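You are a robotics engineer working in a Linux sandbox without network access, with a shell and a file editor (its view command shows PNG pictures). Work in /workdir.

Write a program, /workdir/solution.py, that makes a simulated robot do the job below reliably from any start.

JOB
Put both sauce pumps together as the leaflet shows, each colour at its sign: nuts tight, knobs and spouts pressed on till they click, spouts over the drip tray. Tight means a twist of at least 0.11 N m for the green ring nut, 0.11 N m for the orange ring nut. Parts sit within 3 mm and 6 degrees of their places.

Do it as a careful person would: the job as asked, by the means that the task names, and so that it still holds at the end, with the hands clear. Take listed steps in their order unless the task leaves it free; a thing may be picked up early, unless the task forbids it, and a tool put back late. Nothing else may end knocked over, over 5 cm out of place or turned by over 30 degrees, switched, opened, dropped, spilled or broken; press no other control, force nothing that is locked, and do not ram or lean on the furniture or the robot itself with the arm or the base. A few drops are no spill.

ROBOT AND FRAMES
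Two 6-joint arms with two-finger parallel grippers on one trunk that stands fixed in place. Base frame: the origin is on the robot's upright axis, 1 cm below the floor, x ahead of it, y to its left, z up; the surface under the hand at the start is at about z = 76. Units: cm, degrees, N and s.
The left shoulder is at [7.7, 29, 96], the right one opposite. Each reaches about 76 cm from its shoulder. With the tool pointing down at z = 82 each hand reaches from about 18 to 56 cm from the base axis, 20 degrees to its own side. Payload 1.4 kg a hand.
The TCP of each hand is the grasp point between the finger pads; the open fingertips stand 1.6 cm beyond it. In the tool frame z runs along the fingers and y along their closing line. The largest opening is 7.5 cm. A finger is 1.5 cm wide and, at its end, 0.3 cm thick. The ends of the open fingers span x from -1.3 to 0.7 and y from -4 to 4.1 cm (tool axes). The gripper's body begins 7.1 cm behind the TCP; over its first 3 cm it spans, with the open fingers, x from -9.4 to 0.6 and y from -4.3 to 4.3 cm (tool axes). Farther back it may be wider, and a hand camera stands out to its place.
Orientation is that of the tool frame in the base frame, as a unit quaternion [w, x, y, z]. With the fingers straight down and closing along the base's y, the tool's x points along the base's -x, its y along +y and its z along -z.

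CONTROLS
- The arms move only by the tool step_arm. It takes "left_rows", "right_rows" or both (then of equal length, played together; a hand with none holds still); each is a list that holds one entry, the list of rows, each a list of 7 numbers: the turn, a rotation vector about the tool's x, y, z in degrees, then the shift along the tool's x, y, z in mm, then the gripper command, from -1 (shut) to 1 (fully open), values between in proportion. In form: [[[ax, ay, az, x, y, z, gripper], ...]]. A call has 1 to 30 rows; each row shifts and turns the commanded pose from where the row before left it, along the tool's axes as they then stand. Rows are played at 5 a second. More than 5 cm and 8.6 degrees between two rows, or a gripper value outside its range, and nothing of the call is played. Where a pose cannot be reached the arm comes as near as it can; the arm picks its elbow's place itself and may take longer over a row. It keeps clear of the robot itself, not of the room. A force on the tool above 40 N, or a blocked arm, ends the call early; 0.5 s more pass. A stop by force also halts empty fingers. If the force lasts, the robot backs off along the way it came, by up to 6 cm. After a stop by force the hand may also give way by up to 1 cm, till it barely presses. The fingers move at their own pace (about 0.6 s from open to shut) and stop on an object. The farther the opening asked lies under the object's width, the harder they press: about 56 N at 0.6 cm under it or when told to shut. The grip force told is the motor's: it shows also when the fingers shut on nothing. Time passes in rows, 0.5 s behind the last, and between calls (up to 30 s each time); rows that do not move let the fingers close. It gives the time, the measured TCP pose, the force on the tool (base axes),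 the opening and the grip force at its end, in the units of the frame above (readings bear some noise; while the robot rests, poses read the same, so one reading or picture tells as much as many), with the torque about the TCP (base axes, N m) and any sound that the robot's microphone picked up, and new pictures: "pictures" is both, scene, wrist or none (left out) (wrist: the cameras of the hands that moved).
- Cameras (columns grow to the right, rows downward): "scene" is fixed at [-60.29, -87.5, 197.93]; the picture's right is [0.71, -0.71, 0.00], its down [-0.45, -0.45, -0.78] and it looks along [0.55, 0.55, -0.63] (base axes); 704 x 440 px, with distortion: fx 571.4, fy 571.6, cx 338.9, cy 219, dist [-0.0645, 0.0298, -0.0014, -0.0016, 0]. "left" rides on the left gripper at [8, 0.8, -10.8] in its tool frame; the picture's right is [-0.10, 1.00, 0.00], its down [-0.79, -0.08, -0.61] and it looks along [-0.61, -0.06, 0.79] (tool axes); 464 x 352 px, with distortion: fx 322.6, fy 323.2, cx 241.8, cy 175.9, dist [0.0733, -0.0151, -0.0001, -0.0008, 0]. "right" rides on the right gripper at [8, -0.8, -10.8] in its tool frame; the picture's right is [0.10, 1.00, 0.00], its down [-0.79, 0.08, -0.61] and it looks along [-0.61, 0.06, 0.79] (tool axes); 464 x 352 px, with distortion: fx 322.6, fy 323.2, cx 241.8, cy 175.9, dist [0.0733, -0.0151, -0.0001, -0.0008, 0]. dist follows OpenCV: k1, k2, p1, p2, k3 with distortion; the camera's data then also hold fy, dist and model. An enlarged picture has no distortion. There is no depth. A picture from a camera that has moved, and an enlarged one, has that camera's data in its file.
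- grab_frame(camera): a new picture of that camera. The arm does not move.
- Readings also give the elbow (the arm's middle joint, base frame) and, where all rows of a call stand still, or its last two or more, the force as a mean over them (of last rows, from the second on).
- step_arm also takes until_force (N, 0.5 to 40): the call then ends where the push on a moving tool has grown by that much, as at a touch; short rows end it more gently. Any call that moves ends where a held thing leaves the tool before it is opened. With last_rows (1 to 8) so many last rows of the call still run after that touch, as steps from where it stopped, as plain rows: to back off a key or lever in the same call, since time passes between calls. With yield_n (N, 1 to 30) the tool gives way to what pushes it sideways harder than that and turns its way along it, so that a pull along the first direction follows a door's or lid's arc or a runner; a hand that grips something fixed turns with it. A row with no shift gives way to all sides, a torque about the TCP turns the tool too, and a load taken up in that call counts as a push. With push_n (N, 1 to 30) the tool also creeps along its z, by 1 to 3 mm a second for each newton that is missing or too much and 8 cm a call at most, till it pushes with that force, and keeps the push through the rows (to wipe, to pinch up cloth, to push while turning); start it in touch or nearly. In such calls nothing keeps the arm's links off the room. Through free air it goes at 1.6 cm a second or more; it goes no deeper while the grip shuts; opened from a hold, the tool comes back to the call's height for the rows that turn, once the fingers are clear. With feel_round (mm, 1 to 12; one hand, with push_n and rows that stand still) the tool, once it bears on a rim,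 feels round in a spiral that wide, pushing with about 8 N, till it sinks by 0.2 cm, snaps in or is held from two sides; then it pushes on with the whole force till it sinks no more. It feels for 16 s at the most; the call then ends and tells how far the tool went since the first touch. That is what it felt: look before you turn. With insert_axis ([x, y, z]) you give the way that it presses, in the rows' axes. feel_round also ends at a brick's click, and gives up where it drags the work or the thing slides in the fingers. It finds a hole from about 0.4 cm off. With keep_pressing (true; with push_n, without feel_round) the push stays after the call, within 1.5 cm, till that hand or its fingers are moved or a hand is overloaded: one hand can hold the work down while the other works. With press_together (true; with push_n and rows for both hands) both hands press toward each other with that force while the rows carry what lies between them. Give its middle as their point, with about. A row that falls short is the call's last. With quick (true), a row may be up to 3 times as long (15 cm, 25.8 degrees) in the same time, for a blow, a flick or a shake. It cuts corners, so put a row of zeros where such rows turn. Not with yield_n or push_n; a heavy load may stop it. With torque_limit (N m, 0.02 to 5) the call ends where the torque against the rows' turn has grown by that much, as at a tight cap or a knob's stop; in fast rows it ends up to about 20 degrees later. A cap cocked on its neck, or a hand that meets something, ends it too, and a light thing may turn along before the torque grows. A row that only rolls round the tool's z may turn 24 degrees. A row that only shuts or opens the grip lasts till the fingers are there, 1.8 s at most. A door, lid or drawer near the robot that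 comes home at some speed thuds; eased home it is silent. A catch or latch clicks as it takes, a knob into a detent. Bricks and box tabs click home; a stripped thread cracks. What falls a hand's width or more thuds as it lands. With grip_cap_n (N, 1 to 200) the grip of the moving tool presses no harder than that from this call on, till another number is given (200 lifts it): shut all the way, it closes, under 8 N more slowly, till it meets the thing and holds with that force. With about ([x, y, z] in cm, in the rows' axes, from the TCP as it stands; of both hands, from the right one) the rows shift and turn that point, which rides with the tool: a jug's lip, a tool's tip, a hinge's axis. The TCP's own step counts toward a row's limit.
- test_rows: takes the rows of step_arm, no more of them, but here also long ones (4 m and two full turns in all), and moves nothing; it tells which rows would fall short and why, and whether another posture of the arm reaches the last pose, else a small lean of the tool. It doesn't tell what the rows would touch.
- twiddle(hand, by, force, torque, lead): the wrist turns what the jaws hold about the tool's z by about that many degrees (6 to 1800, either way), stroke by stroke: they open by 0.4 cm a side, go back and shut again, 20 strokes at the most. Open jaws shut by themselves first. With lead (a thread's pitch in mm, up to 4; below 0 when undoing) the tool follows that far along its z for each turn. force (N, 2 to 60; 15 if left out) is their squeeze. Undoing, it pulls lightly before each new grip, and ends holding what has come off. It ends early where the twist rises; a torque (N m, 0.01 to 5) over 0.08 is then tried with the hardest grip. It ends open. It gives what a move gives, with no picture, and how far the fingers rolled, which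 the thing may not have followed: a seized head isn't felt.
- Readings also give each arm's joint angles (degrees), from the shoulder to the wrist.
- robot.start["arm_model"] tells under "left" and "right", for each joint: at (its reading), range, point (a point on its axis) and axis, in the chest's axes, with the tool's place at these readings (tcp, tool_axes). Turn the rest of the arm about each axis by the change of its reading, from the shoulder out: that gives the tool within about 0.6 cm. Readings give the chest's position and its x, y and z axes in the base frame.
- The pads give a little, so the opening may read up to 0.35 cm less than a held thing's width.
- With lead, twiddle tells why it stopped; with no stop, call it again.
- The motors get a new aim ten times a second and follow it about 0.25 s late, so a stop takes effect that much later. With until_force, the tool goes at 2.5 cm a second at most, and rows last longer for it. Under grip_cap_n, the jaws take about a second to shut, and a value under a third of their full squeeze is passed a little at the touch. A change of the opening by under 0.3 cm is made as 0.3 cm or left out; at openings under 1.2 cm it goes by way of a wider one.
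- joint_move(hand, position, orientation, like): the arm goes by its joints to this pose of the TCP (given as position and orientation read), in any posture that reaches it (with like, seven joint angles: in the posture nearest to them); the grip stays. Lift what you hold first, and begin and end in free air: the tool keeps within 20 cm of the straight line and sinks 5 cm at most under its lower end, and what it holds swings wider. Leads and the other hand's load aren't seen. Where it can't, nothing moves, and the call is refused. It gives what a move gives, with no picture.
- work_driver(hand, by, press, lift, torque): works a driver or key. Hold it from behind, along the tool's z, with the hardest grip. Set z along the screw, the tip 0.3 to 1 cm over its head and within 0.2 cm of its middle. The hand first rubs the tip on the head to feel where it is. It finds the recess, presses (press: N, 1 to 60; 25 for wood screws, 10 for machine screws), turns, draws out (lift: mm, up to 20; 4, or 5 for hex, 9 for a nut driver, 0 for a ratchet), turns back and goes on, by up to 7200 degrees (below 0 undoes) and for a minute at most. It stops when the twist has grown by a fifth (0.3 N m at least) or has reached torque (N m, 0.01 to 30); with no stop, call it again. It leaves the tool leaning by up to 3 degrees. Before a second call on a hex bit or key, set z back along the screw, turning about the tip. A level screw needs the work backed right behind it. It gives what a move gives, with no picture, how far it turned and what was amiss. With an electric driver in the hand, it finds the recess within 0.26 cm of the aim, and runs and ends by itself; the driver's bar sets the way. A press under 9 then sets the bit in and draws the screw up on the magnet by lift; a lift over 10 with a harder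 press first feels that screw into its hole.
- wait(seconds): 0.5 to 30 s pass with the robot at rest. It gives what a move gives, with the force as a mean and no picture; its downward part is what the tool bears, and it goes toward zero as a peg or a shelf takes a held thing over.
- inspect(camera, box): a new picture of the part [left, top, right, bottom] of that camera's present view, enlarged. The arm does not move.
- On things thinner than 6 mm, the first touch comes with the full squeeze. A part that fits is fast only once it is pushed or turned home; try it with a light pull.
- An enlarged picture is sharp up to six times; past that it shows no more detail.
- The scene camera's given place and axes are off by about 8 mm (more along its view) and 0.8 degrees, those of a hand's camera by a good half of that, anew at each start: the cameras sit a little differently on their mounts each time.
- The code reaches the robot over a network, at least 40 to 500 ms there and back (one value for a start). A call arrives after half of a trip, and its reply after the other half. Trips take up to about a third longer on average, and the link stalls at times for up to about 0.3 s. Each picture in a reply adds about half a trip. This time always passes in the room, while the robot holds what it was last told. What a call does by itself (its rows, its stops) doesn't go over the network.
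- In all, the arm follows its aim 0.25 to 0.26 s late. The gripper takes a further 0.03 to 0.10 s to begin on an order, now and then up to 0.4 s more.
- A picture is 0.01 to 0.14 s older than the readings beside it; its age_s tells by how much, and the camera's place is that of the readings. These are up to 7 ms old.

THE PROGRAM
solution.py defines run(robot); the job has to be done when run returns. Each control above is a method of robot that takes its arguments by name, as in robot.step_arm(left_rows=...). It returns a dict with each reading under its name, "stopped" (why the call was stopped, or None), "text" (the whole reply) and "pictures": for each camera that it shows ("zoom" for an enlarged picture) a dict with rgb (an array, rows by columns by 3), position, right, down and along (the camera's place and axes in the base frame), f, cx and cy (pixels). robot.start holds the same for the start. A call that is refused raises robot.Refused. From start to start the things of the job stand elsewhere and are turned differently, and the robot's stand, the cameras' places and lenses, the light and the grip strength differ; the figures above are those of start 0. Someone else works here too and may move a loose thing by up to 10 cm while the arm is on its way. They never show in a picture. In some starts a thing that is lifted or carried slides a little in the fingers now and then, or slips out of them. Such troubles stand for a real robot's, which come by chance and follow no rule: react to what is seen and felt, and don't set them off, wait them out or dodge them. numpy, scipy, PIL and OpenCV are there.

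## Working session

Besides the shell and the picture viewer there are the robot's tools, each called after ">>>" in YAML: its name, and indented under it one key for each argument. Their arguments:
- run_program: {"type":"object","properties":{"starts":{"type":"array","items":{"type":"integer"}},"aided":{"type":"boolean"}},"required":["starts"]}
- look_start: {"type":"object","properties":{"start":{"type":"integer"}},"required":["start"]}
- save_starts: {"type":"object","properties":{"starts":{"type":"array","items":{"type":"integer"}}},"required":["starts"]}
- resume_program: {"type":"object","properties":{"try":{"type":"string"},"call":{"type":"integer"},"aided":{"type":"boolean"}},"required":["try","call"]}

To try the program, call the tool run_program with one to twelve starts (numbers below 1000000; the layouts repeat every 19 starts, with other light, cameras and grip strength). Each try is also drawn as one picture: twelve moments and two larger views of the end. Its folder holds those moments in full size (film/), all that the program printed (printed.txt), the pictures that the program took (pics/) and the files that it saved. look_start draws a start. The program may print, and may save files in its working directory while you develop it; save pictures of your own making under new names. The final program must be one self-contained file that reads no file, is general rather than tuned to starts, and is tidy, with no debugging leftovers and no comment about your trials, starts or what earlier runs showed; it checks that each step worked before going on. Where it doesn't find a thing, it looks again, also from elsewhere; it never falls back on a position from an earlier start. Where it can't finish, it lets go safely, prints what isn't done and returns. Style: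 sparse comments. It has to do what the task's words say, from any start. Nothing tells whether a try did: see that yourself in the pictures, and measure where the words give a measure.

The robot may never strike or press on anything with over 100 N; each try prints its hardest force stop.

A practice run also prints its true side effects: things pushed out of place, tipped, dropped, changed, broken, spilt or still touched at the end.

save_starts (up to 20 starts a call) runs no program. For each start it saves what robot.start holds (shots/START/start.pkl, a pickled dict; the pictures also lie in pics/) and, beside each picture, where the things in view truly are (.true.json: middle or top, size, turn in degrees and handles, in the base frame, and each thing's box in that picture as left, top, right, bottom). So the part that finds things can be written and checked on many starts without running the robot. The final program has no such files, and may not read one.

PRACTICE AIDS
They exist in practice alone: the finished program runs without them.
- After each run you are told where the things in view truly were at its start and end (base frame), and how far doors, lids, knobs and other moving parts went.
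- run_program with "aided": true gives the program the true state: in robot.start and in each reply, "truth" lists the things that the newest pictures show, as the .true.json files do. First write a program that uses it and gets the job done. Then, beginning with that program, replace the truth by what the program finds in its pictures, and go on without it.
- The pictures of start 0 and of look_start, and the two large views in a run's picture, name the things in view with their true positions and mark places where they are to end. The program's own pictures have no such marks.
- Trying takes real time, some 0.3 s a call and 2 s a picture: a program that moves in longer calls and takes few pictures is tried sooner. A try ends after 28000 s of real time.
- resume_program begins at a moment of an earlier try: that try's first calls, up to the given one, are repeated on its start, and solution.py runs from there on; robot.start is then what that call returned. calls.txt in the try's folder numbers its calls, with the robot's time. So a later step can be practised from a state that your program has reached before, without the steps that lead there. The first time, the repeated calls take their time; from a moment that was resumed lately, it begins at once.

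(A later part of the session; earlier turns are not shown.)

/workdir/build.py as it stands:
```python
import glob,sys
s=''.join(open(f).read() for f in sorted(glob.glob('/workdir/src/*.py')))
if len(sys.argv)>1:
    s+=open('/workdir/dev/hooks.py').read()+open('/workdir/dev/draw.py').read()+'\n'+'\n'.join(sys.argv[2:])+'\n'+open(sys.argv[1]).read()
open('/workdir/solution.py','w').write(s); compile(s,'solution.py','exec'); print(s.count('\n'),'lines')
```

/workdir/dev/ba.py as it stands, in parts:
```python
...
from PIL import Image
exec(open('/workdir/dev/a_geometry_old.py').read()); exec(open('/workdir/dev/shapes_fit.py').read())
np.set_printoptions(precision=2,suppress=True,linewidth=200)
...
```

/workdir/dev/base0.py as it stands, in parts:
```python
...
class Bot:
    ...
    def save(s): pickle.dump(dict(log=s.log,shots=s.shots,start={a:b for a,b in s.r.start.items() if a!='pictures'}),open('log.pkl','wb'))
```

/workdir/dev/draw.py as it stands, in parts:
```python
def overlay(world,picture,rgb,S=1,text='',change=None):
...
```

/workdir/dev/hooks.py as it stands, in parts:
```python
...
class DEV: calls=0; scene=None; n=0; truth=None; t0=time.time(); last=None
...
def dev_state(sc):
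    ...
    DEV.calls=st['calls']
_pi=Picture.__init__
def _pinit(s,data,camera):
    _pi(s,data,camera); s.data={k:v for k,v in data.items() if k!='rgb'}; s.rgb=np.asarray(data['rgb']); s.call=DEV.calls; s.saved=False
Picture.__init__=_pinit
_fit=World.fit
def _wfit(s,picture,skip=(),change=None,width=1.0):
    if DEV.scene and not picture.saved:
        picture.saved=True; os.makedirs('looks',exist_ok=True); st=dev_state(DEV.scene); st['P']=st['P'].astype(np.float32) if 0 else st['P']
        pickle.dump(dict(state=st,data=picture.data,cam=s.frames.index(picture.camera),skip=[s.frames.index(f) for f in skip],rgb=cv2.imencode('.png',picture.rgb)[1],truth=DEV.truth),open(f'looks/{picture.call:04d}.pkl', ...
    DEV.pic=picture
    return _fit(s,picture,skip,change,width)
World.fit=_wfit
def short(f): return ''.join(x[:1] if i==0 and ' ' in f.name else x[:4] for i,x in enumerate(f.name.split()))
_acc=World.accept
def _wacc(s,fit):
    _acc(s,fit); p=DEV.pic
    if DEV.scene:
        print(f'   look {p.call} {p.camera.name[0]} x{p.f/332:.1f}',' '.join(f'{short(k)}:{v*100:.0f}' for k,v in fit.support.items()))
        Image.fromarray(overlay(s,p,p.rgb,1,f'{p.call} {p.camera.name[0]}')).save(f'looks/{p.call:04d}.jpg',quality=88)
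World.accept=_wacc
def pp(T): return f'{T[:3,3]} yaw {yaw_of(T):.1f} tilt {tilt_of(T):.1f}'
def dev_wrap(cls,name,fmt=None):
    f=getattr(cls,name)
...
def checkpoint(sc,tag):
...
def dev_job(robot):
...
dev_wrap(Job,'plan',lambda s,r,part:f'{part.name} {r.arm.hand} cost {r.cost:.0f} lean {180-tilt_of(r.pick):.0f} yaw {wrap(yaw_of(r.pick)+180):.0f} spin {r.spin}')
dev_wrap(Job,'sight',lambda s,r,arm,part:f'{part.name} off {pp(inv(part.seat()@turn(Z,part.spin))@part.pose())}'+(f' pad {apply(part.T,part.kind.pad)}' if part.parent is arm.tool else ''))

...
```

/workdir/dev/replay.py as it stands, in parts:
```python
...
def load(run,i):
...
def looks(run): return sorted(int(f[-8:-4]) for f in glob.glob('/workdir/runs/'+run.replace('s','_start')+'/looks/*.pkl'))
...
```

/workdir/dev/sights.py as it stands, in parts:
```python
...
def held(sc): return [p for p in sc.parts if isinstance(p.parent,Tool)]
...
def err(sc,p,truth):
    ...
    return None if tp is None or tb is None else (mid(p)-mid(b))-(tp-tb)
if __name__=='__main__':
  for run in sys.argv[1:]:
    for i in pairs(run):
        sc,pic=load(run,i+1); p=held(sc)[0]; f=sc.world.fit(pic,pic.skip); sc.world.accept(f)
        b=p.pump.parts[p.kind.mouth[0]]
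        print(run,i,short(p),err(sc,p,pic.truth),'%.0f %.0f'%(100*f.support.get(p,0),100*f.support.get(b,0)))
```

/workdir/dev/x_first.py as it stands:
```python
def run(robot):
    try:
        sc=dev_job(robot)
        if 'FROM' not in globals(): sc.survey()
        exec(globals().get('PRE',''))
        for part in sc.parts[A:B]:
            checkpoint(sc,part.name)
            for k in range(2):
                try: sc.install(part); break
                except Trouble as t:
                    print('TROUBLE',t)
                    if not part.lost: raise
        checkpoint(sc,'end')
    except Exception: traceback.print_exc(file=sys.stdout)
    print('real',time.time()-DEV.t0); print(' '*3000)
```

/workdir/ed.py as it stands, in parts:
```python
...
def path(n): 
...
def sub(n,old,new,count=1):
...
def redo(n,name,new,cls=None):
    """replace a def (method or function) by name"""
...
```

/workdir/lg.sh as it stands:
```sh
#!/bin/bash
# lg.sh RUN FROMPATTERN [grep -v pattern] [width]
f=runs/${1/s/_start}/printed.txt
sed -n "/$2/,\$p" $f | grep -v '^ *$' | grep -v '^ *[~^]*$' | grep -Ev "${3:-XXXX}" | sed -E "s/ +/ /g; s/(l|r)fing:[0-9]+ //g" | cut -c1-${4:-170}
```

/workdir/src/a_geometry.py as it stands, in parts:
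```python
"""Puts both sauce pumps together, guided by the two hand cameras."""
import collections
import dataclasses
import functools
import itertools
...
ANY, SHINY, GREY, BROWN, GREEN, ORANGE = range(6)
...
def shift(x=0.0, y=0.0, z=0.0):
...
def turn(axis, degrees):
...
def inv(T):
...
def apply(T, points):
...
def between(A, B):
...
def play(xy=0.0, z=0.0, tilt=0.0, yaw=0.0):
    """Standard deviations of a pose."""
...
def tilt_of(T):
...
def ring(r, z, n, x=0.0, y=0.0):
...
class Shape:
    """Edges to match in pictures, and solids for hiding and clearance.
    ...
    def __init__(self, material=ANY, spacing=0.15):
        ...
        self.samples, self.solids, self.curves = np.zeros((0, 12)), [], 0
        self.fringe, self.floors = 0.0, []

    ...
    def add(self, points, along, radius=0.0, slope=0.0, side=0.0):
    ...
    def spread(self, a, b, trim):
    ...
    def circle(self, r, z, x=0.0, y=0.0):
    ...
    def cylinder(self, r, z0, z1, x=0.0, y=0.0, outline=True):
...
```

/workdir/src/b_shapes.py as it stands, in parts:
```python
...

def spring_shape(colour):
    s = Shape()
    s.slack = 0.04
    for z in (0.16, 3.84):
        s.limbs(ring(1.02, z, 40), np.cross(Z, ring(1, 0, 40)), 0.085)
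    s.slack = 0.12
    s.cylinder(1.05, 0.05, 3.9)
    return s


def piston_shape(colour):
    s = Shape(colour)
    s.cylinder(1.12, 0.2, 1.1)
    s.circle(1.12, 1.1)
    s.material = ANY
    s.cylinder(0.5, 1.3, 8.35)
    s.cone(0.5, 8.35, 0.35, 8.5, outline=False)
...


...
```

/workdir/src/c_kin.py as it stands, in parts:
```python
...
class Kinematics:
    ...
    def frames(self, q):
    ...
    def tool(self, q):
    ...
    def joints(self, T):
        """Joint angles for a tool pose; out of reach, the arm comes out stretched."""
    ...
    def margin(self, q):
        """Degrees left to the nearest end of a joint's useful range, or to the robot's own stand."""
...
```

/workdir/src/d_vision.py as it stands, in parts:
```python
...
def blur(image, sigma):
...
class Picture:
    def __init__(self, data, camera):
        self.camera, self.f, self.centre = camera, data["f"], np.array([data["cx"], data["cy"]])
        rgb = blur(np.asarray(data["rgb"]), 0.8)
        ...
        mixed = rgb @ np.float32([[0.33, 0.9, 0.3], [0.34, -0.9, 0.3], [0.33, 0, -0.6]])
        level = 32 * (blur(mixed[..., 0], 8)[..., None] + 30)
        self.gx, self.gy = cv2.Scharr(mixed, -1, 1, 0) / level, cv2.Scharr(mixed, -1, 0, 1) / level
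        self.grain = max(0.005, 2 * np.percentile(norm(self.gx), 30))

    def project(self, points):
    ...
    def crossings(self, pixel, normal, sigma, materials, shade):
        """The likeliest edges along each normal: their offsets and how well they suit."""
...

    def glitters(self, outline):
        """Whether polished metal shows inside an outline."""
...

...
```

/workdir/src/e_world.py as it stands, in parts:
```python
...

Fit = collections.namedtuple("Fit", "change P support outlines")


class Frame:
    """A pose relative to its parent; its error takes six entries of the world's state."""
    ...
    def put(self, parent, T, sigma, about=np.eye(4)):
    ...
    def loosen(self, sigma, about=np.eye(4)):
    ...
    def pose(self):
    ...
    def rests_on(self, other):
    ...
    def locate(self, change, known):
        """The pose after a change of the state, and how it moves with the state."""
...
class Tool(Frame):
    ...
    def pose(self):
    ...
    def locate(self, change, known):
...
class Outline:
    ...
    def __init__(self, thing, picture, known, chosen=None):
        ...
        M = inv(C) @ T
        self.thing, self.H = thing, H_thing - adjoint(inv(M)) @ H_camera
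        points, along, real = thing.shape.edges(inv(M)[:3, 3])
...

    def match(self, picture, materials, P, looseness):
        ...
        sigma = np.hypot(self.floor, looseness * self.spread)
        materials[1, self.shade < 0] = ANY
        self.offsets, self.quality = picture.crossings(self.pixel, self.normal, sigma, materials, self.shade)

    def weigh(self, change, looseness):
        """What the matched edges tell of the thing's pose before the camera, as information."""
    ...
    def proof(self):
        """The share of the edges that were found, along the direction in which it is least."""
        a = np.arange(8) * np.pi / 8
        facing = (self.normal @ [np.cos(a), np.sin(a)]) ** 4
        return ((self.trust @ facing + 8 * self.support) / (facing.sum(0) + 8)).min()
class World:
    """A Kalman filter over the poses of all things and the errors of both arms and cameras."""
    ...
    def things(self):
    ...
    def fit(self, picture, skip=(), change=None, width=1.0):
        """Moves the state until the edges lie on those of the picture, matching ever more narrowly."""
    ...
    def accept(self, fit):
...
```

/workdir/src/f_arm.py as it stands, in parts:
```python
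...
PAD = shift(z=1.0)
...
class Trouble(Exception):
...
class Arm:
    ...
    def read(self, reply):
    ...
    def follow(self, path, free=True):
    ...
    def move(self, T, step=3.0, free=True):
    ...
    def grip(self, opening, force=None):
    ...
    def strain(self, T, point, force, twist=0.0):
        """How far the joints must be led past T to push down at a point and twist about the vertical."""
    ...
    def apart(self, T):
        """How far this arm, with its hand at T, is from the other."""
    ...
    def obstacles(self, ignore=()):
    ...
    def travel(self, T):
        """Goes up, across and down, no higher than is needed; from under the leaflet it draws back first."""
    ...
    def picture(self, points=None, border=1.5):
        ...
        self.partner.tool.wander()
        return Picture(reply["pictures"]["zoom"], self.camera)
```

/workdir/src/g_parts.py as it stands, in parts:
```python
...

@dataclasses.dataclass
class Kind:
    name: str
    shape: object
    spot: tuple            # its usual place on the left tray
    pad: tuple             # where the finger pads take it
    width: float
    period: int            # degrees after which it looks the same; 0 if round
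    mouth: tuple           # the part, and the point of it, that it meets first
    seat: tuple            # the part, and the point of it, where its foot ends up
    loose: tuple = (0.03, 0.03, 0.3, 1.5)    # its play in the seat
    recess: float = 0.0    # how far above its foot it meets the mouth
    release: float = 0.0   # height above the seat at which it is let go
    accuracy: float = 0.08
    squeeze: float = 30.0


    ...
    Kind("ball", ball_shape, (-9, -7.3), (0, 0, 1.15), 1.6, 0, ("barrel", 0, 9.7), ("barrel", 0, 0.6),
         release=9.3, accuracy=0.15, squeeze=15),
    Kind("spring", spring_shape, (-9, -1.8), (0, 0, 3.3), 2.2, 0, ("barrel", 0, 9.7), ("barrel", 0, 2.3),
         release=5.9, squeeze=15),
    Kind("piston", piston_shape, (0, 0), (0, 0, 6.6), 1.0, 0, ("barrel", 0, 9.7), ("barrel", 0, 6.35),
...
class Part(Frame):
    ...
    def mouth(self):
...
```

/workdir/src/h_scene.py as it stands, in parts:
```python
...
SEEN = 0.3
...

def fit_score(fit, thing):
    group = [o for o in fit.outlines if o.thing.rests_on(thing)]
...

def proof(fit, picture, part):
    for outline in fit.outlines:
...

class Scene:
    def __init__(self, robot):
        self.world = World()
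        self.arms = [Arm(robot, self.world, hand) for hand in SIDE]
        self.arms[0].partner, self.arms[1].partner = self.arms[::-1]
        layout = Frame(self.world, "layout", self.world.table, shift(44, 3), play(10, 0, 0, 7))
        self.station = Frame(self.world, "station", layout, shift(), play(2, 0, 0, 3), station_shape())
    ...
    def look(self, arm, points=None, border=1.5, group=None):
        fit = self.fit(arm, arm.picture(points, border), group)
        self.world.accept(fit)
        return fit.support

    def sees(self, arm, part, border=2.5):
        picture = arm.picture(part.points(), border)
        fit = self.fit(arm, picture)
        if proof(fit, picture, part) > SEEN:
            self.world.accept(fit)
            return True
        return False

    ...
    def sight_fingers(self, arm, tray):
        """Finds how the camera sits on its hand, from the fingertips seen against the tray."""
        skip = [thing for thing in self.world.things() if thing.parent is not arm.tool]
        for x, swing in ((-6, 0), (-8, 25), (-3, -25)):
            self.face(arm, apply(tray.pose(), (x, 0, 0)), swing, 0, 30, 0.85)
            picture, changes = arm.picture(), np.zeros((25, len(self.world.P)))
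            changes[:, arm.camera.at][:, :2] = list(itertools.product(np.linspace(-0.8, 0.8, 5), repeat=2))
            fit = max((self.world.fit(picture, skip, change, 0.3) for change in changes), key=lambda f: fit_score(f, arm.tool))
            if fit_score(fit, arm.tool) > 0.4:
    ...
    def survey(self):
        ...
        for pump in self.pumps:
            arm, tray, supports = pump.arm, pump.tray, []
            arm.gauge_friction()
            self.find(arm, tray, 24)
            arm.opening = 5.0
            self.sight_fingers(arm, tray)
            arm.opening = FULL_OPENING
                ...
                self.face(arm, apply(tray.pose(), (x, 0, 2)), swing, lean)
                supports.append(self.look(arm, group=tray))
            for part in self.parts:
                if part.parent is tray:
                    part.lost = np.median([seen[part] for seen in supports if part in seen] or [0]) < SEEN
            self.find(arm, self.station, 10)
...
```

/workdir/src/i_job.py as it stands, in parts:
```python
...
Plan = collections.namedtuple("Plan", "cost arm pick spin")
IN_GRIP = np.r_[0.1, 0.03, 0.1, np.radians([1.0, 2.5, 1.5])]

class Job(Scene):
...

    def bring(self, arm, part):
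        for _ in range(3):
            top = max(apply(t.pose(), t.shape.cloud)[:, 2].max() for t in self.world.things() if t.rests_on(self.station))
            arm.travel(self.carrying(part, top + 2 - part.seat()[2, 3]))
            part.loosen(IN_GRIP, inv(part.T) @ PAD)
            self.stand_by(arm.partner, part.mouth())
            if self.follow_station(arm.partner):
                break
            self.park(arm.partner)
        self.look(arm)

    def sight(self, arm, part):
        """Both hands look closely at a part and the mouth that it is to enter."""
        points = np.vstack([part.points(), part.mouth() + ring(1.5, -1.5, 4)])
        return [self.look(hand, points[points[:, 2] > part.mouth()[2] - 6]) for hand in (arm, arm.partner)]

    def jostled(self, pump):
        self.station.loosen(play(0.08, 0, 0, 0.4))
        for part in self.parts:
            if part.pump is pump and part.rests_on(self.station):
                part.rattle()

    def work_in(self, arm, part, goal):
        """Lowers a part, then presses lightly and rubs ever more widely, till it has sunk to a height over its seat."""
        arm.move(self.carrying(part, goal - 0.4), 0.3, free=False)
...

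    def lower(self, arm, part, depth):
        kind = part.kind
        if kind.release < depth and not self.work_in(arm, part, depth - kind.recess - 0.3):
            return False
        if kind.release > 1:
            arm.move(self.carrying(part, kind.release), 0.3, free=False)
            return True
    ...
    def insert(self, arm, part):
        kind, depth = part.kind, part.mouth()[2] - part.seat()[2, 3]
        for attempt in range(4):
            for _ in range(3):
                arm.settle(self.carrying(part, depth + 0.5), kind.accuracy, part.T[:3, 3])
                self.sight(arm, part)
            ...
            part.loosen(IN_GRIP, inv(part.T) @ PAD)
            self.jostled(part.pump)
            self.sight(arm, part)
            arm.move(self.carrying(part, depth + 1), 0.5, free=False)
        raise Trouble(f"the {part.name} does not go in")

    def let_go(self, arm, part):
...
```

View /tmp/m.png

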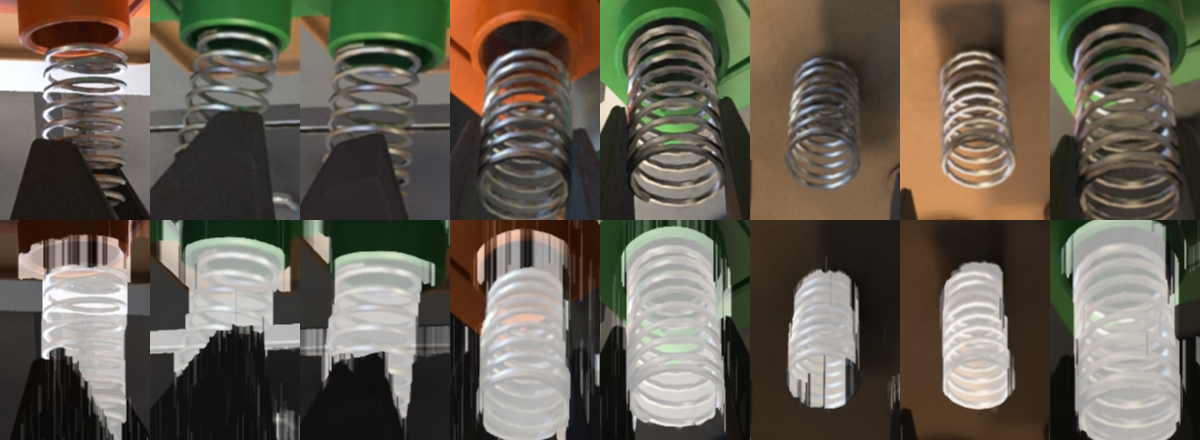

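```bash
cd /workdir && cat > e.py <<'E'
from ed import *
redo('b_shapes','spring_shape','''
def spring_shape(colour):
    s = Shape()
    s.wiry, s.slack, s.shade = True, 0.04, 1
    s.cylinder(1.08, 0, 4.0, outline=False)
    for z, way in ((0.05, 1), (3.95, -1)):
        s.circle(1.1, z)
        s.add(s.spread((0, 0, 0), (0, 0, 4), 0.2), way * Z, 1.09, 0, 1)
    return s
''')
sub('a_geometry','self.fringe, self.floors = 0.0, []','self.fringe, self.floors, self.wiry = 0.0, [], False')
sub('a_geometry','import collections\n','import collections\nimport copy\n')
sub('d_vision','''        level = 32 * (blur(mixed[..., 0], 8)[..., None] + 30)
''','''        self.brightness = mixed[..., 0] + 30
        level = 32 * blur(self.brightness, 8)[..., None]
''')
sub('d_vision','''    def glitters(self''','''    def coils(self, scale):
        """The same view, with edges only round the patches that are crossed by fine wires."""
        def filtered(image, operation, height, width):
            return cv2.morphologyEx(image, operation, np.ones((max(3, int(height * scale) | 1), int(width * scale) | 1), np.uint8))

        fine = np.log(filtered(self.brightness, cv2.MORPH_CLOSE, 0.45, 0) / filtered(self.brightness, cv2.MORPH_OPEN, 0.45, 0))
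        patches = np.clip((fine - 0.025 - 1.5 * np.percentile(fine, 30)) / 0.08, 0, 1)
        patches = blur(filtered(filtered(patches, cv2.MORPH_CLOSE, 0.55, 0.1), cv2.MORPH_OPEN, 0.55, 0.25), 1)
        view = copy.copy(self)
        view.gx, view.gy = (cv2.Scharr(patches, -1, *order)[..., None] / 128 for order in ((1, 0), (0, 1)))
        return view

    def glitters(self''')
sub('e_world','''        materials[1, self.shade < 0] = ANY
''','''        materials[1, self.shade < 0] = ANY
        if self.thing.shape.wiry:
            picture = picture.coils(picture.f / self.range.mean())
''')
E
python3 e.py; cat > /tmp/c.py <<'E'
exec(open('/workdir/dev/sights.py').read().split("if __name__")[0])
ims=[]
def crop(sc,P,p):
    u=P.project(apply(inv(P.camera.pose())@p.pose(),(0,0,1.7))); return cv2.getRectSubPix(overlay(sc.world,P,P.rgb,1,''),(150,230),(int(u[0]),int(u[1])))
for run,i in (('019s0',326),('019s0',304),('017s1',273)):
    sc,pic2=load(run,i+1); sc,pic=load(run,i); p=held(sc)[0]; sc.jostled(p.pump); p.put(p.parent,p.T,IN_GRIP*1.4,inv(p.T)@PAD); b=p.pump.parts[p.kind.mouth[0]]; o=[]
    for P in (pic,pic2):
        f=sc.world.fit(P,P.skip); sc.world.accept(f); o+=[f.support.get(p,0),f.support.get(b,0)]; ims.append(crop(sc,P,p)); print(err(sc,p,pic2.truth),round(tilt_of(p.pose()),1),end=' ')
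    print(run,i,short(p),np.array(o))
row=[]
for run,i,nm in (('019s0',314,'orange'),('019s0',316,'orange'),('017s1',250,'green'),('017s1',253,'green'),('019s0',looks('019s0')[4],'green'),('019s5',looks('019s5')[4],'green')):
    sc,P=load(run,i); p=[x for x in sc.parts if x.name==nm+' spring'][0]; p.put(p.pump.tray,shift(-9,-1.8*p.arm.side),play(0.15,0.02,0.3,1.5))
    f=sc.world.fit(P,P.skip); sc.world.accept(f); print(run,i,p.T[:3,3],round(proof(f,P,p),2)); row.append(crop(sc,P,p))
Image.fromarray(cv2.resize(np.vstack([np.hstack(ims),np.hstack(row)]),None,fx=1.3,fy=1.3)).save('/tmp/m.png')
E
python3 /tmp/c.py
```

```text
Traceback (most recent call last):
  File "/tmp/c.py", line 8, in <module>
    f=sc.world.fit(P,P.skip); sc.world.accept(f); o+=[f.support.get(p,0),f.support.get(b,0)]; ims.append(crop(sc,P,p)); print(err(sc,p,pic2.truth),round(tilt_of(p.pose()),1),end=' ')
  File "/workdir/src/e_world.py", line 205, in fit
    outline.match(picture, materials, self.P, looseness)
    ~~~~~~~~~~~~~^^^^^^^^^^^^^^^^^^^^^^^^^^^^^^^^^^^^^^^
  File "/workdir/src/e_world.py", line 118, in match
    self.offsets, self.quality = picture.crossings(self.pixel, self.normal, sigma, materials, self.shade)
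                                 ~~~~~~~~~~~~~~~~~^^^^^^^^^^^^^^^^^^^^^^^^^^^^^^^^^^^^^^^^^^^^^^^^^^^^^^^
  File "/workdir/src/d_vision.py", line 54, in crossings
    quality *= np.exp(-misfit / 2)
ValueError: operands could not be broadcast together with shapes (69,67) (69,43) (69,67) 
```

```bash
cd /workdir && python3 - <<'E'
from ed import *
sub('d_vision','(cv2.Scharr(patches, -1, *order)[..., None] / 128 for','(cv2.Scharr(np.dstack([patches] * 3), -1, *order) / 220 for')
E
python3 /tmp/c.py
```

```text
[ 0.03 -0.05  0.08] 3.0 [ 0.01 -0.06  0.11] 4.5 019s0 326 ospri [0.49 0.71 0.65 0.66]
[-0.16  0.17  0.35] 7.1 [0.05 0.02 0.1 ] 6.6 019s0 304 gspri [0.32 0.75 0.25 0.8 ]
[-0.13  0.07  0.46] 1.1 [-0.09  0.03  0.31] 2.5 017s1 273 gspri [0.38 0.55 0.64 0.2 ]
019s0 314 [-9.09  1.78  0.  ] 0.51
019s0 316 [-9.15  1.79  0.01] 0.51
017s1 250 [-9.  -1.8  0. ] 0.44
017s1 253 [-8.95 -1.81  0.  ] 0.44
019s0 14 [-9.  -1.8  0. ] 0.0
019s5 14 [-9.  -1.8  0. ] 0.0
```

View /tmp/m.png

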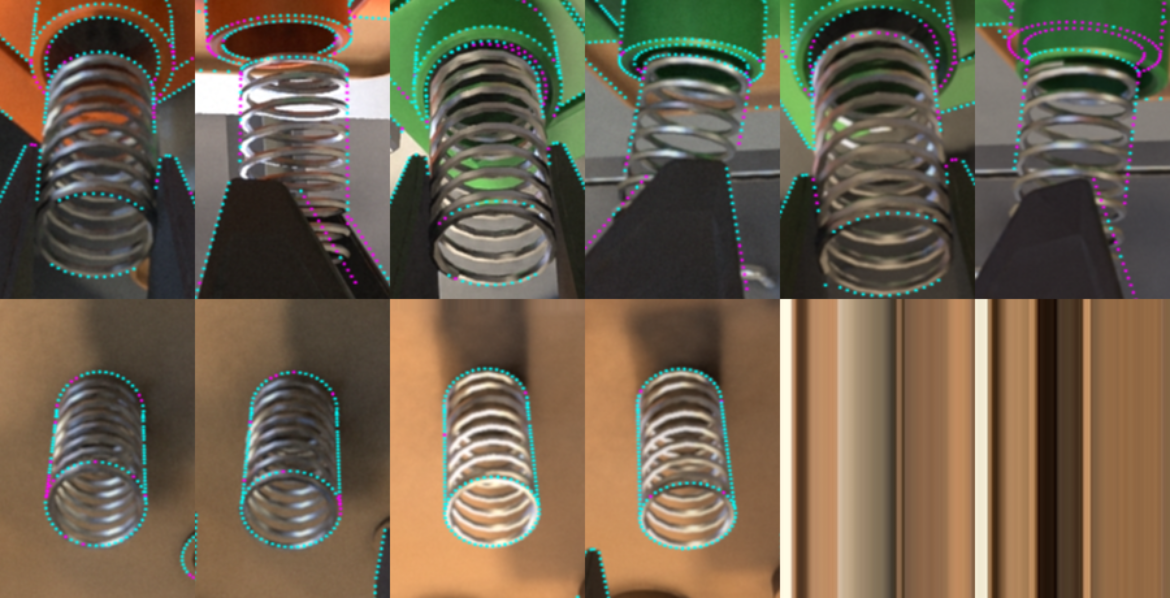

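```bash
cd /workdir && cat dev/draw.py && cat > e.py <<'E'
from ed import *
sub('e_world','Fit = collections.namedtuple("Fit", "change P support outlines")\n\n\n','''@dataclasses.dataclass
class Fit:
    change: np.ndarray
    P: np.ndarray
    outlines: list

    def score(self, thing):
        """The share of the edges of a thing and its load that were found."""
        group = [o for o in self.outlines if o.thing.rests_on(thing)]
        return sum(o.support * len(o.pixel) for o in group) / (sum(len(o.pixel) for o in group) + 20)

    def proof(self, thing, unseen=0.0):
        return max((o.proof() for o in self.outlines if o.thing is thing), default=unseen)


''')
sub('e_world','self.thing, self.H = thing, H_thing','self.thing, self.picture, self.H = thing, picture, H_thing')
redo('e_world','match','''
    def match(self, materials, P, looseness):
        picture = self.picture.coils(self.picture.f / self.range.mean()) if self.thing.shape.wiry else self.picture
        spread = np.sqrt(np.abs((self.J @ (self.H @ P @ self.H.T) * self.J).sum(1)))
        self.spread = np.minimum(spread, np.minimum(20, 0.8 * picture.f / self.range))
        sigma = np.hypot(self.floor, looseness * self.spread)
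        materials[1, self.shade < 0] = ANY
        self.offsets, self.quality = picture.crossings(self.pixel, self.normal, sigma, materials, self.shade)
''')
sub('e_world','''        a = np.arange(8) * np.pi / 8
        facing =''','''        if isinstance(self.thing.shape, Sphere) and not self.picture.glitters(self.pixel):
            return 0.0
        a = np.arange(8) * np.pi / 8
        facing =''')
redo('e_world','fit','''
    def fit(self, pictures, skip=(), change=None, width=1.0):
        """Moves the state until the edges lie on those of the pictures, matching ever more narrowly."""
        change = np.zeros(len(self.P)) if change is None else change
        for step in range(12):
            looseness = width * 0.68 ** step
            if step % 4 == 0:
                matched_at, known, outlines = change, self.locate(change), []
                for picture in pictures:
                    for outline, materials in self.outlines(picture, known, self.things()):
                        if outline.thing not in [*skip, *picture.skip]:
                            outline.match(materials, self.P, looseness)
                            outlines.append(outline)
            A, b = np.zeros_like(self.P), np.zeros(len(self.P))
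            for outline in outlines:
                more = outline.weigh(change - matched_at, looseness)
                A, b = A + more[0], b + more[1]
            P = np.linalg.solve(np.eye(len(A)) + self.P @ A, self.P)
            change = P @ (b + A @ change)
        return Fit(change, (P + P.T) / 2, outlines)
''','World')
sub('d_vision','''    def __init__(self, data, camera):
        self.camera, self.f, self.centre = camera, data["f"],''','''    def __init__(self, data, camera, skip=()):
        self.camera, self.skip, self.f, self.centre = camera, skip, data["f"],''')
sub('f_arm','''        return Picture(reply["pictures"]["zoom"], self.camera)''','''        unsure = [self.partner] if self.sighted else [self, self.partner]
        return Picture(reply["pictures"]["zoom"], self.camera, [finger for arm in unsure for finger in arm.fingers.values()])''')
redo('h_scene','fit_score',''); redo('h_scene','proof','')
sub('h_scene','\n\n\n\n\nclass Scene','\n\n\nclass Scene')
redo('h_scene','fit','''
    def fit(self, picture, group=None, change=None):
        others = [thing for thing in self.world.things() if not thing.rests_on(picture.camera.parent)]
        return self.world.fit([picture], [thing for thing in others if group and not thing.rests_on(group)], change)
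''')
redo('h_scene','look','''
    def look(self, arm, points=None, group=None):
        fit = self.fit(arm.picture(points), group)
        self.world.accept(fit)
        return fit
''')
redo('h_scene','sees','''
    def sees(self, arm, part, border=2.5):
        fit = self.fit(arm.picture(part.points(), border))
        if fit.proof(part) > SEEN:
            self.world.accept(fit)
        return fit.proof(part) > SEEN
''')
sub('h_scene','self.fit(arm, ','self.fit(',0)
sub('h_scene','self.world.fit(picture, skip, change, 0.3) for change in changes), key=lambda f: fit_score(f, arm.tool))','self.world.fit([picture], skip, change, 0.3) for change in changes), key=lambda f: f.score(arm.tool))')
sub('h_scene','fit_score(fit, ','fit.score(',0)
sub('h_scene','proof(fit, picture, part)','fit.proof(part)')
sub('h_scene','''                self.world.accept(fit)
                arm.sighted = True
''','''                self.world.accept(fit)
''')
sub('h_scene','''is not arm.tool]
        for x, swing in''','''is not arm.tool]
        arm.opening, arm.sighted = 5.0, True
        for x, swing in''')
sub('h_scene','''            arm.opening = 5.0
            self.sight_f''','''            self.sight_f''')
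sub('h_scene','''                    part.lost = np.median([seen[part] for seen in supports if part in seen] or [0]) < SEEN''','''                    part.lost = np.median([o.support for o in outlines if o.thing is part] or [0]) < SEEN''')
sub('h_scene','supports.append(self.look(arm, group=tray))','outlines += self.look(arm, group=tray).outlines')
sub('h_scene','arm, tray, supports =','arm, tray, outlines =')

sub('i_job','IN_GRIP = np.r_[0.1, 0.03, 0.1, np.radians([1.0, 2.5, 1.5])]','IN_GRIP = np.r_[0.06, 0.03, 0.06, np.radians([0.7, 1.0, 1.0])]\nSLID = np.r_[0.5, 0.05, 0.5, np.radians([1.5, 10, 3])]')
redo('i_job','bring','''
    def bring(self, arm, part):
        """Carries a part to over its place, if it can be done at a height that clears all of the station."""
        for _ in range(3):
            cloud, seat = arm.obstacles(), part.seat()[2, 3]
            top = max(apply(t.pose(), t.shape.cloud)[:, 2].max() for t in self.world.things() if t.rests_on(self.station))
            poses = [self.carrying(part, z - seat) for z in np.linspace(top + 1.5, part.mouth()[2] + 1.2, 6)]
            arm.travel(next((T for T in poses if arm.margin(T) > 4 and arm.room(T, cloud) > 1), poses[-1]))
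            self.check_grip(arm, part)
            self.stand_by(arm.partner, part.mouth())
            if self.follow_station(arm.partner):
                return
            self.park(arm.partner)
''')
redo('i_job','sight','''
    def sight(self, arm, part):
        """Both hands look closely at a part and the mouth that it is to enter."""
        points = np.vstack([part.points(), part.mouth() + ring(2, -1.5, 4)])
        pictures = [hand.picture(points[points[:, 2] > part.mouth()[2] - 4]) for hand in (arm, arm.partner)]
        fit = self.world.fit(pictures)
        if part.parent is arm.tool and fit.score(part) < 0.6:
            part.loosen(SLID, inv(part.T) @ PAD)
            slid = self.world.fit(pictures)
            fit = slid if slid.score(part) > fit.score(part) + 0.15 else fit
        self.world.accept(fit)
        return fit
''')
sub('i_job','''        for attempt in range(4):
            for _ in range(3):
''','''        self.jostled(part.pump)
        self.sight(arm, part)
        for attempt in range(4):
            for _ in range(3):
''')
redo('i_job','lower','''
    def lower(self, arm, part, depth):
        kind = part.kind
        stages = [depth - kind.recess - 0.5, kind.release + 0.15]
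        return all(self.work_in(arm, part, goal) for goal in stages if goal >= stages[1])
''')
sub('g_parts','release=9.3, accuracy','release=9.45, accuracy')
sub('g_parts','release=5.9,','release=5.8,')
s=open(path('hooks')).read(); a=s.index('_pi=Picture'); b=s.index('def pp(')
open(path('hooks'),'w').write(s[:a]+'''_pi=Picture.__init__
def _pinit(s,data,*a):
    _pi(s,data,*a); s.data={k:v for k,v in data.items() if k!='rgb'}; s.rgb=np.asarray(data['rgb']); s.call=DEV.calls; s.saved=False; s.truth=DEV.truth
Picture.__init__=_pinit
_fit=World.fit
def _wfit(s,pictures,skip=(),change=None,width=1.0):
    for picture in pictures:
      if DEV.scene and not picture.saved:
        picture.saved=True; os.makedirs('looks',exist_ok=True); st=dev_state(DEV.scene)
        pickle.dump(dict(state=st,data=picture.data,cam=s.frames.index(picture.camera),skip=[s.frames.index(f) for f in [*skip,*picture.skip]],rgb=cv2.imencode('.png',picture.rgb)[1],truth=picture.truth),open(f'looks/{picture.call:04d}.pkl','wb'))
    DEV.pics=pictures
    return _fit(s,pictures,skip,change,width)
World.fit=_wfit
def short(f): return ''.join(x[:1] if i==0 and ' ' in f.name else x[:4] for i,x in enumerate(f.name.split()))
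_acc=World.accept
def _wacc(s,fit):
    _acc(s,fit)
    for p in DEV.pics if DEV.scene else ():
        print(f'   look {p.call} {p.camera.name[0]} x{p.f/332:.1f}',' '.join(f'{short(o.thing)}:{o.support*100:.0f}' for o in fit.outlines if o.picture is p))
        Image.fromarray(overlay(s,p,p.rgb,1,f'{p.call} {p.camera.name[0]}')).save(f'looks/{p.call:04d}.jpg',quality=88)
World.accept=_wacc
'''+s[b:])
sub('hooks',"f'{part.name} off {pp","f'{part.name} {r.score(part):.2f} off {pp")
sub('sights','sc.world.fit(pic,pic.skip)','sc.world.fit([load(run,i)[1],pic])'); sub('sights','100*f.support.get(p,0),100*f.support.get(b,0)','100*f.proof(p),100*f.proof(b)')
E
python3 e.py; python3 build.py dev/x_first.py 'A,B=9,12' 'FROM="019s0",311'; sed -n 1,16p src/h_scene.py
```

```text
def overlay(world,picture,rgb,S=1,text='',change=None):
    im=cv2.resize(np.asarray(rgb),None,fx=S,fy=S,interpolation=cv2.INTER_CUBIC)
    for o,m in world.outlines(picture,world.locate(change),world.things()):
        off,q=picture.crossings(o.pixel,o.normal,o.floor,m,o.shade)
        t=(q*np.exp(-(off/o.floor[:,None])**2/3)).sum(1)
        for p,k in zip((o.pixel+.5)*S-.5,t): cv2.circle(im,(int(p[0]*16),int(p[1]*16)),10,(0,255,255) if k>0.1 else (255,0,255),-1,cv2.LINE_AA,4)
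    cv2.putText(im,text,(3,im.shape[0]-6),0,0.45,(255,255,0),1,cv2.LINE_AA)
    return im
1592 lines


# ---------------------------------------------------------------- finding things

SEEN = 0.3
JUST_FOUND = play(0.3, 0.1, 0.3, 4)


def disc(centre, radius, step):
    offsets = np.mgrid[-radius:radius:step, -radius:radius:step].reshape(2, -1).T
    return centre[:2] + offsets[norm(offsets) < radius]


class Scene:
    def __init__(self, robot):
        self.world = World()
```

>>> resume_program:
  try: "019_start0"
  call: 311
  aided: true

```text
start 0: the program ran to its end; ended at 982 s after 99 calls; force stops 0; side effects: none; picture: runs/020_start0/film.png
truly, at the start (base frame, cm): sauce station middle [35.5, 2.5, 78.3], turned -94.0 degrees; sauce jar middle [46.8, 19.9, 80.7], turned -92.0 degrees; green jar lid middle [47.1, 30.4, 77.9], turned -92.0 degrees; green pump barrel middle [34.7, 18.3, 81.3], turned -92.0 degrees; valve ball middle [27.9, 15.5, 77.3], turned 8.0 degrees; pump spring middle [25.9, 23.6, 78.5], turned -92.0 degrees; green piston middle [35.0, 25.1, 80.7], turned -92.0 degrees; portion collar middle [26.1, 29.1, 77.3], turned -92.0 degrees; sauce jar middle [45.6, -15.4, 80.7], turned -92.0 degrees; orange jar lid middle [45.2, -25.9, 77.9], turned -92.0 degrees; orange pump barrel middle [33.6, -13.0, 81.3], turned -92.0 degrees; valve ball middle [27.2, -11.5, 77.3], turned 23.0 degrees; orange piston middle [33.4, -19.8, 80.7], turned -92.0 degrees; portion collar middle [24.3, -23.2, 77.3], turned -92.0 degrees; green ring nut middle [26.3, 35.1, 77.3], turned -92.0 degrees; green pump knob middle [31.6, 30.5, 77.7], turned -92.0 degrees
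truly, at the end (base frame, cm): sauce station middle [35.5, 2.5, 78.3], turned -94.0 degrees; sauce jar middle [39.3, 7.1, 81.0], turned -94.0 degrees; green jar lid middle [39.3, 7.2, 86.0], turned -94.0 degrees; green pump barrel middle [41.6, 7.1, 83.1], turned -94.0 degrees; valve ball middle [41.5, 7.1, 79.6], turned 27.0 degrees; green piston middle [41.7, 7.1, 88.8], turned -110.0 degrees; portion collar middle [26.1, 29.2, 77.3], turned -92.0 degrees; sauce jar middle [38.5, -2.6, 81.0], turned -94.0 degrees; orange jar lid middle [38.5, -2.6, 86.0], turned -93.0 degrees; orange pump barrel middle [40.7, -2.6, 83.1], turned -93.0 degrees; orange piston middle [40.6, -2.5, 88.8], turned -65.0 degrees; portion collar middle [24.3, -23.2, 77.3], turned -92.0 degrees; green ring nut middle [26.3, 35.2, 77.3], turned -92.0 degrees; green pump knob middle [31.7, 30.5, 77.7], turned -92.0 degrees; green spout middle [35.2, 35.6, 79.7], turned -92.0 degrees; orange ring nut middle [24.1, -29.2, 77.3], turned -92.0 degrees
```

```bash
cd /workdir && ./lg.sh 020s0 '==' 'look|travel|sees|plan|move' 110 | cut -c1-100; python3 dev/sights.py 020s0 | sed -E 's/ +/ /g' | paste - - - -
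```

```text
== orange spring @call 311 t=741 real=712
 settle[316] err [-0. 0.02 0.02] F [ 0.7 -1.2 0.8]
 grip[319] right (0, 15) width 2.12 F [ 0.2 -0.7 0.4] grip 15.1
 sight[326] orange spring 0.42 off [0.02 0.47 9.58] yaw 0.3 tilt 1.7 pad [-0.11 -0.01 0.88]
 settle[330] err [-0.02 0.08 -0.2 ] F [ 1.3 1.3 -0.4]
 sight[332] orange spring 0.36 off [0.02 0.08 7.54] yaw 0.0 tilt 0.3 pad [-0.11 -0. 0.89]
 bear[334] (1.8, 0, 0) d [-0.07 0.17 0.6 ] F [-0.6 0.3 1.1] M [ 0.02 -0.03 0.02]
 bear[335] (1.8, 0.2, 0.0) d [-0.11 0.12 0.58] F [-1.6 -0.2 1.3] M [-0.07 0.02 0.02]
 bear[336] (1.8, 0.35, 0.0) d [-0.04 0.05 0.58] F [-1.4 -2.7 -0.1] M [-0.01 -0.06 -0.01]
 bear[337] (1.8, 0.5, 0.0) d [-0.02 0.04 0.59] F [-1.1 -1.8 0.1] M [-0.04 -0.03 0. ]
 work_in[337] False rise 7.20 goal 6.90 miss 0.04
 sight[339] orange spring 0.30 off [-0.12 0.09 7.28] yaw -0.6 tilt 1.5 pad [-0.09 0.02 0.85]
 settle[344] err [ 0.03 0.06 -0.28] F [1.9 1.5 0.6]
 sight[346] orange spring 0.34 off [ 0.07 -0.05 7.62] yaw -0.4 tilt 0.8 pad [-0.09 0.02 0.85]
 work_in[347] True rise 6.50 goal 6.90 miss 0.18
 bear[349] (1.8, 0, 0) d [-0.02 0.2 0.59] F [2.2 0.1 5.9] M [ 0.02 0.05 -0.01]
 bear[350] (1.8, 0.2, 0.0) d [-0.19 0.06 0.17] F [-1.6 -1.3 -0.4] M [ 0.03 -0.03 -0.02]
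 work_in[350] True rise 5.64 goal 5.95 miss 0.20
 grip[351] right (3.4000000000000004,) width 3.44 F [-0.5 -1.6 0.2] grip 0.1
 sight[354] orange spring 0.00 off [0. 0. 0.] yaw 0.0 tilt 0.0
== green piston @call 354 t=848 real=905
 settle[358] err [0.12 0.06 0.29] F [-0.6 0.3 0.7]
 grip[361] left (0, 30.0) width 0.9 F [-0.1 -0.4 0.3] grip 32.0
 sight[368] green piston 0.69 off [0.12 0.19 5.28] yaw -0.9 tilt 0.5 pad [-0.04 -0.01 1.06]
 settle[372] err [-0.06 0.16 -0.27] F [ 2.9 -2.5 1.4]
 sight[374] green piston 0.68 off [-0.08 0.01 3.53] yaw -0.0 tilt 0.5 pad [-0.05 -0.01 1.07]
 work_in[375] True rise 2.59 goal 2.85 miss 0.14
 work_in[376] True rise 0.31 goal 0.35 miss 0.20
 grip[377] left (2.2,) width 2.2 F [ 0.9 -1.1 0.5] grip 0.1
 sight[380] green piston 0.66 off [0.06 0.03 0.02] yaw -0.0 tilt 0.3
== orange piston @call 380 t=908 real=990
 settle[384] err [-0.01 -0.04 -0.04] F [0.5 0.4 0.1]
 grip[387] right (0, 30.0) width 0.88 F [-0.5 0.9 0.2] grip 34.4
 sight[393] orange piston 0.61 off [-0.35 0.24 10.59] yaw 0.7 tilt 1.0 pad [ 0.09 -0.01 0.89]
 settle[397] err [-0.05 0.06 0. ] F [1.9 1.1 1.3]
 sight[399] orange piston 0.66 off [-0.13 -0.02 3.89] yaw -0.2 tilt 0.3 pad [ 0.1 -0.01 0.84]
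 settle[402] err [-0.01 -0.02 -0. ] F [ 2. 2.3 -1.1]
 sight[404] orange piston 0.65 off [ 0.01 -0.07 3.86] yaw -0.2 tilt 0.4 pad [ 0.1 -0.01 0.82]
 work_in[405] True rise 2.47 goal 2.85 miss 0.07
 work_in[406] True rise 0.22 goal 0.35 miss 0.16
 grip[407] right (2.2,) width 2.2 F [0.6 0.3 0.5] grip 0.1
 sight[410] orange piston 0.66 off [-0.02 0.09 0.02] yaw -0.0 tilt 0.1
== end @call 410 t=980 real=1090
real 1090.416595697403
020s0 325 ospri [-0.08 0.01 0.03] 36 77	020s0 331 ospri [-0.15 0.15 0.19] 42 40	020s0 338 ospri [0.01 0.02 0.03] 53 69	020s0 345 ospri [0. 0.06 0.07] 33 57
020s0 367 gpist [0.03 0.11 0.23] 84 74	020s0 373 gpist [0.02 0.1 0.18] 81 68	020s0 392 opist [-0.1 0.01 0.24] 69 71	020s0 398 opist [ 0.01 -0.04 0.24] 66 67
020s0 403 opist [-0.07 -0. 0.21] 69 68			
```

```bash
cd /workdir && python3 - <<'E'
from ed import *
sub('b_shapes','''    s.cylinder(1.12, 0.2, 1.1)
    s.circle(1.12, 1.1)''','''    s.cylinder(1.12, 0.2, 1.25)
    s.circle(1.12, 1.25)''')
sub('b_shapes','s.cylinder(0.5, 1.3, 8.35)','s.cylinder(0.5, 1.4, 8.35)')
E
cat >> dev/hooks.py <<'E'
def tr(*names): return ' | '.join(f"{t['name'].split()[-1]} {t['centre']} y{t['yaw']:.0f} t{t['tilt']}" for t in DEV.truth or [] if any(n in t['name'] for n in names))
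E
cat > dev/x_nut.py <<'E'
def run(robot):
    try:
        sc=dev_job(robot); part=sc.parts[12]
        arm=sc.fetch(part); sc.bring(arm,part)
        part.kind.release=1.2
        sc.insert(arm,part)
        print(tr('green ring','green pump barrel','green piston'))
        sc.work_in(arm,part,0.0); sc.sight(arm,part)
        print(tr('green ring','green pump barrel','green piston'))
        print([t for t in DEV.truth if 'green ring' in t['name']])
        checkpoint(sc,'end')
    except Exception: traceback.print_exc(file=sys.stdout)
    print('real',time.time()-DEV.t0); print(' '*3000)
E
python3 build.py dev/x_nut.py 'FROM="020s0",410'
```

```text
1590 lines
```

>>> resume_program:
  try: "020_start0"
  call: 410
  aided: true

```text
start 0: the program ran to its end; ended at 1069 s after 33 calls; force stops 0; side effects: pumps nut tartare is still touched; picture: runs/021_start0/film.png
truly, at the start (base frame, cm): sauce station middle [35.5, 2.5, 78.3], turned -94.0 degrees; sauce jar middle [46.8, 19.9, 80.7], turned -92.0 degrees; green jar lid middle [47.1, 30.4, 77.9], turned -92.0 degrees; green pump barrel middle [34.7, 18.3, 81.3], turned -92.0 degrees; valve ball middle [27.9, 15.5, 77.3], turned 8.0 degrees; pump spring middle [25.9, 23.6, 78.5], turned -92.0 degrees; green piston middle [35.0, 25.1, 80.7], turned -92.0 degrees; portion collar middle [26.1, 29.1, 77.3], turned -92.0 degrees; sauce jar middle [45.6, -15.4, 80.7], turned -92.0 degrees; orange jar lid middle [45.2, -25.9, 77.9], turned -92.0 degrees; orange pump barrel middle [33.6, -13.0, 81.3], turned -92.0 degrees; valve ball middle [27.2, -11.5, 77.3], turned 23.0 degrees; orange piston middle [33.4, -19.8, 80.7], turned -92.0 degrees; portion collar middle [24.3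, -23.2, 77.3], turned -92.0 degrees; green ring nut middle [26.3, 35.1, 77.3], turned -92.0 degrees; green pump knob middle [31.6, 30.5, 77.7], turned -92.0 degrees
truly, at the end (base frame, cm): sauce station middle [35.5, 2.5, 78.3], turned -94.0 degrees; sauce jar middle [39.3, 7.1, 81.0], turned -94.0 degrees; green jar lid middle [39.4, 7.2, 86.0], turned -94.0 degrees; green pump barrel middle [41.7, 7.1, 83.1], turned -94.0 degrees; pump spring middle [41.6, 7.0, 82.6], turned -79.0 degrees; portion collar middle [26.1, 29.2, 77.3], turned -92.0 degrees; sauce jar middle [38.5, -2.6, 81.0], turned -94.0 degrees; orange jar lid middle [38.5, -2.6, 86.0], turned -93.0 degrees; orange pump barrel middle [40.7, -2.6, 83.1], turned -93.0 degrees; orange piston middle [40.6, -2.5, 88.8], turned -65.0 degrees; portion collar middle [24.3, -23.2, 77.3], turned -92.0 degrees; green ring nut middle [41.7, 7.0, 88.5], turned 175.0 degrees; green pump knob middle [31.7, 30.5, 77.7], turned -92.0 degrees; green spout middle [35.2, 35.6, 79.7], turned -92.0 degrees; orange ring nut middle [24.1, -29.2, 77.3], turned -92.0 degrees; orange pump knob middle [29.7, -24.9, 77.7], turned -92.0 degrees
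```

```bash
cd /workdir && ./lg.sh 021s0 'plan' 'travel|sees' 150
```

```text
 plan[410] green nut left cost 9 lean 15 yaw 59 spin 270
 move[414] left err [-0.22 -0.09 0.07] F [-0.3 0. 2. ] M [-0.03 0.05 -0.01]
 look 415 l x1.7 gtray:84 gnut:81 gcoll:78 gknob:58
 settle[416] err [0.08 0.14 0.01] F [-0.5 -0.3 0.9]
 look 417 l x1.5 gtray:84 gnut:81 gcoll:78 gknob:58
 move[418] left err [-0.06 0.02 0.01] F [-0.5 -0.1 1.7] M [-0.04 0.04 0. ]
 grip[419] left (0, 30.0) width 3.92 F [-0.1 0. 1. ] grip 27.5
 move[420] left err [-0.1 0.1 -0.25] F [ 0.8 0.2 -1.2] M [-0.01 -0.01 0.06]
 move[423] left err [-0.1 0.03 0.19] F [ 0.5 -0.4 0.5] M [0.05 0.02 0.03]
 look 425 r x1.0 stat:56 gtray:73 gjar:50 glid:76 gbarr:70 gpist:64 gnut:64 gcoll:71 gknob:74 gspou:53 ojar:59 olid:78 obarr:67 opist:54
 look 426 l x1.8 stat:70 glid:80 gbarr:79 gpist:80 gnut:78 otray:68 ojar:63 olid:82 obarr:48 opist:78
 look 427 r x4.6 gtray:81 gpist:76 gnut:60
 sight[427] green nut 0.64 off [-0.28 -0.1 8.19] yaw -0.4 tilt 0.5 pad [-0.07 -0.02 0.9 ]
 settle[430] err [-0.05 0.07 -0.01] F [ 2.1 -1.5 0.6]
 look 431 l x1.9 stat:74 glid:82 gbarr:77 gpist:81 gnut:75 otray:54 ojar:59 olid:81 obarr:48 opist:61
 look 432 r x4.9 gtray:81 gpist:84 gnut:68
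 sight[432] green nut 0.65 off [-0.06 0.05 6.91] yaw 0.1 tilt 0.1 pad [-0.07 -0.02 0.9 ]
 move[433] left err [ 0.11 -0.05 0.35] F [0.4 0.5 0.2] M [-0.03 0.04 0.01]
 work_in[433] True rise 4.62 goal 4.67 miss 0.13
 move[434] left err [ 0.2 -0.08 0.78] F [-0.7 0.4 0. ] M [-0.01 0.03 0.02]
 bear[435] (1.8, 0, 0) d [ 0.2 -0.07 0.44] F [-1.1 -0.1 0.6] M [-0.02 -0.01 0.01]
 bear[436] (1.8, 0.2, 0.0) d [-0.07 -0.03 0.06] F [ 0.6 -0.8 1.6] M [-0.03 0.03 0.01]
 work_in[436] True rise 1.03 goal 1.35 miss 0.08
barrel [41.6, 7.1, 83.1] y-94 t0 | piston [41.6, 7.1, 88.8] y-110 t0 | nut [41.6, 7.1, 88.6] y175 t0
 move[437] left err [ 0. -0.02 1.37] F [ 1. -0.3 8.8] M [-0.09 0.18 -0.06]
 bear[438] (1.8, 0, 0) d [ 0.01 -0.04 0.56] F [-0.3 0.2 3.3] M [-0.04 0.08 0. ]
 bear[439] (1.8, 0.2, 0.0) d [ 0.02 -0.02 0.62] F [ 0.2 -1.2 3.5] M [-0.05 0.14 0.04]
 bear[440] (1.8, 0.35, 0.0) d [ 0.05 -0.06 0.62] F [-0.7 -0.2 4.7] M [-0.07 0.01 0.01]
 bear[441] (1.8, 0.5, 0.0) d [ 0.05 -0.03 0.59] F [ 0.4 -1.2 5.4] M [-0.08 0.07 0.02]
 work_in[441] False rise 0.96 goal 0.00 miss 0.06
 look 442 l x2.0 glid:78 gbarr:69 gpist:76 gnut:74 olid:69 obarr:17
 look 443 r x4.9 gtray:81 glid:79 gbarr:79 gnut:60 opist:77
 sight[443] green nut 0.60 off [0.04 0.05 0.99] yaw -0.2 tilt 0.3 pad [-0.06 -0.02 0.89]
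barrel [41.7, 7.1, 83.1] y-94 t0 | piston [41.7, 7.1, 88.8] y-110 t0 | nut [41.7, 7.0, 88.5] y175 t0
[{'name': 'green ring nut', 'centre': [41.7, 7.0, 88.5], 'size': [4.0, 4.0, 1.7], 'yaw': 175.0, 'tilt': 0, 'foot_top_z': [87.7, 89.4]}]
== end @call 443 t=1067 real=474
real 474.32486271858215
```

```bash
cd /workdir && cat > dev/x_nut.py <<'E'
def run(robot):
    try:
        sc=dev_job(robot); part=sc.parts[12]; arm=sc.arms[0]; s0=part.spin
        def at(a,rise): return part.seat()@shift(z=rise)@turn(Z,s0+a)@inv(part.T)
        cloud=arm.obstacles([p for p in sc.parts if p.pump is part.pump])
        print([(a,round(arm.margin(at(a,1))),round(arm.apart(at(a,1))),round(float(arm.room(at(a,0),cloud,5.2,False)),1)) for a in range(-120,121,20)])
        a=0
        for k in range(9):
            while a>-70:
                rise=part.rise(); path=[at(b,rise-0.15) for b in np.linspace(a,a-35,6)[1:]]; a-=35
                arm.run([arm.tool.joints(T) for T in path],False,arm.strain(path[-1],part.pose()[:3,3],2.0))
                d=between(at(a,rise)@part.T,part.pose())
                print(DEV.calls,a,'rise %.2f lag %.1f'%(part.rise(),np.degrees(d[5])),'F',arm.force,'M',arm.torque[2],tr('green ring'))
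                if abs(arm.torque[2])>0.15: raise Trouble('tight')
            rise=part.rise(); arm.move(at(a,rise),free=False); arm.grip(5.2)
            arm.follow([at(b,rise) for b in np.linspace(a,70,19)[1:]]); a=70
            arm.move(at(a,rise)); checkpoint(sc,'open'); arm.grip(0,10)
    except Exception: traceback.print_exc(file=sys.stdout)
    sc.sight(arm,part); checkpoint(sc,'end')
    print('real',time.time()-DEV.t0); print(' '*3000)
E
python3 build.py dev/x_nut.py 'FROM="021s0",443'
```

```text
1597 lines
```

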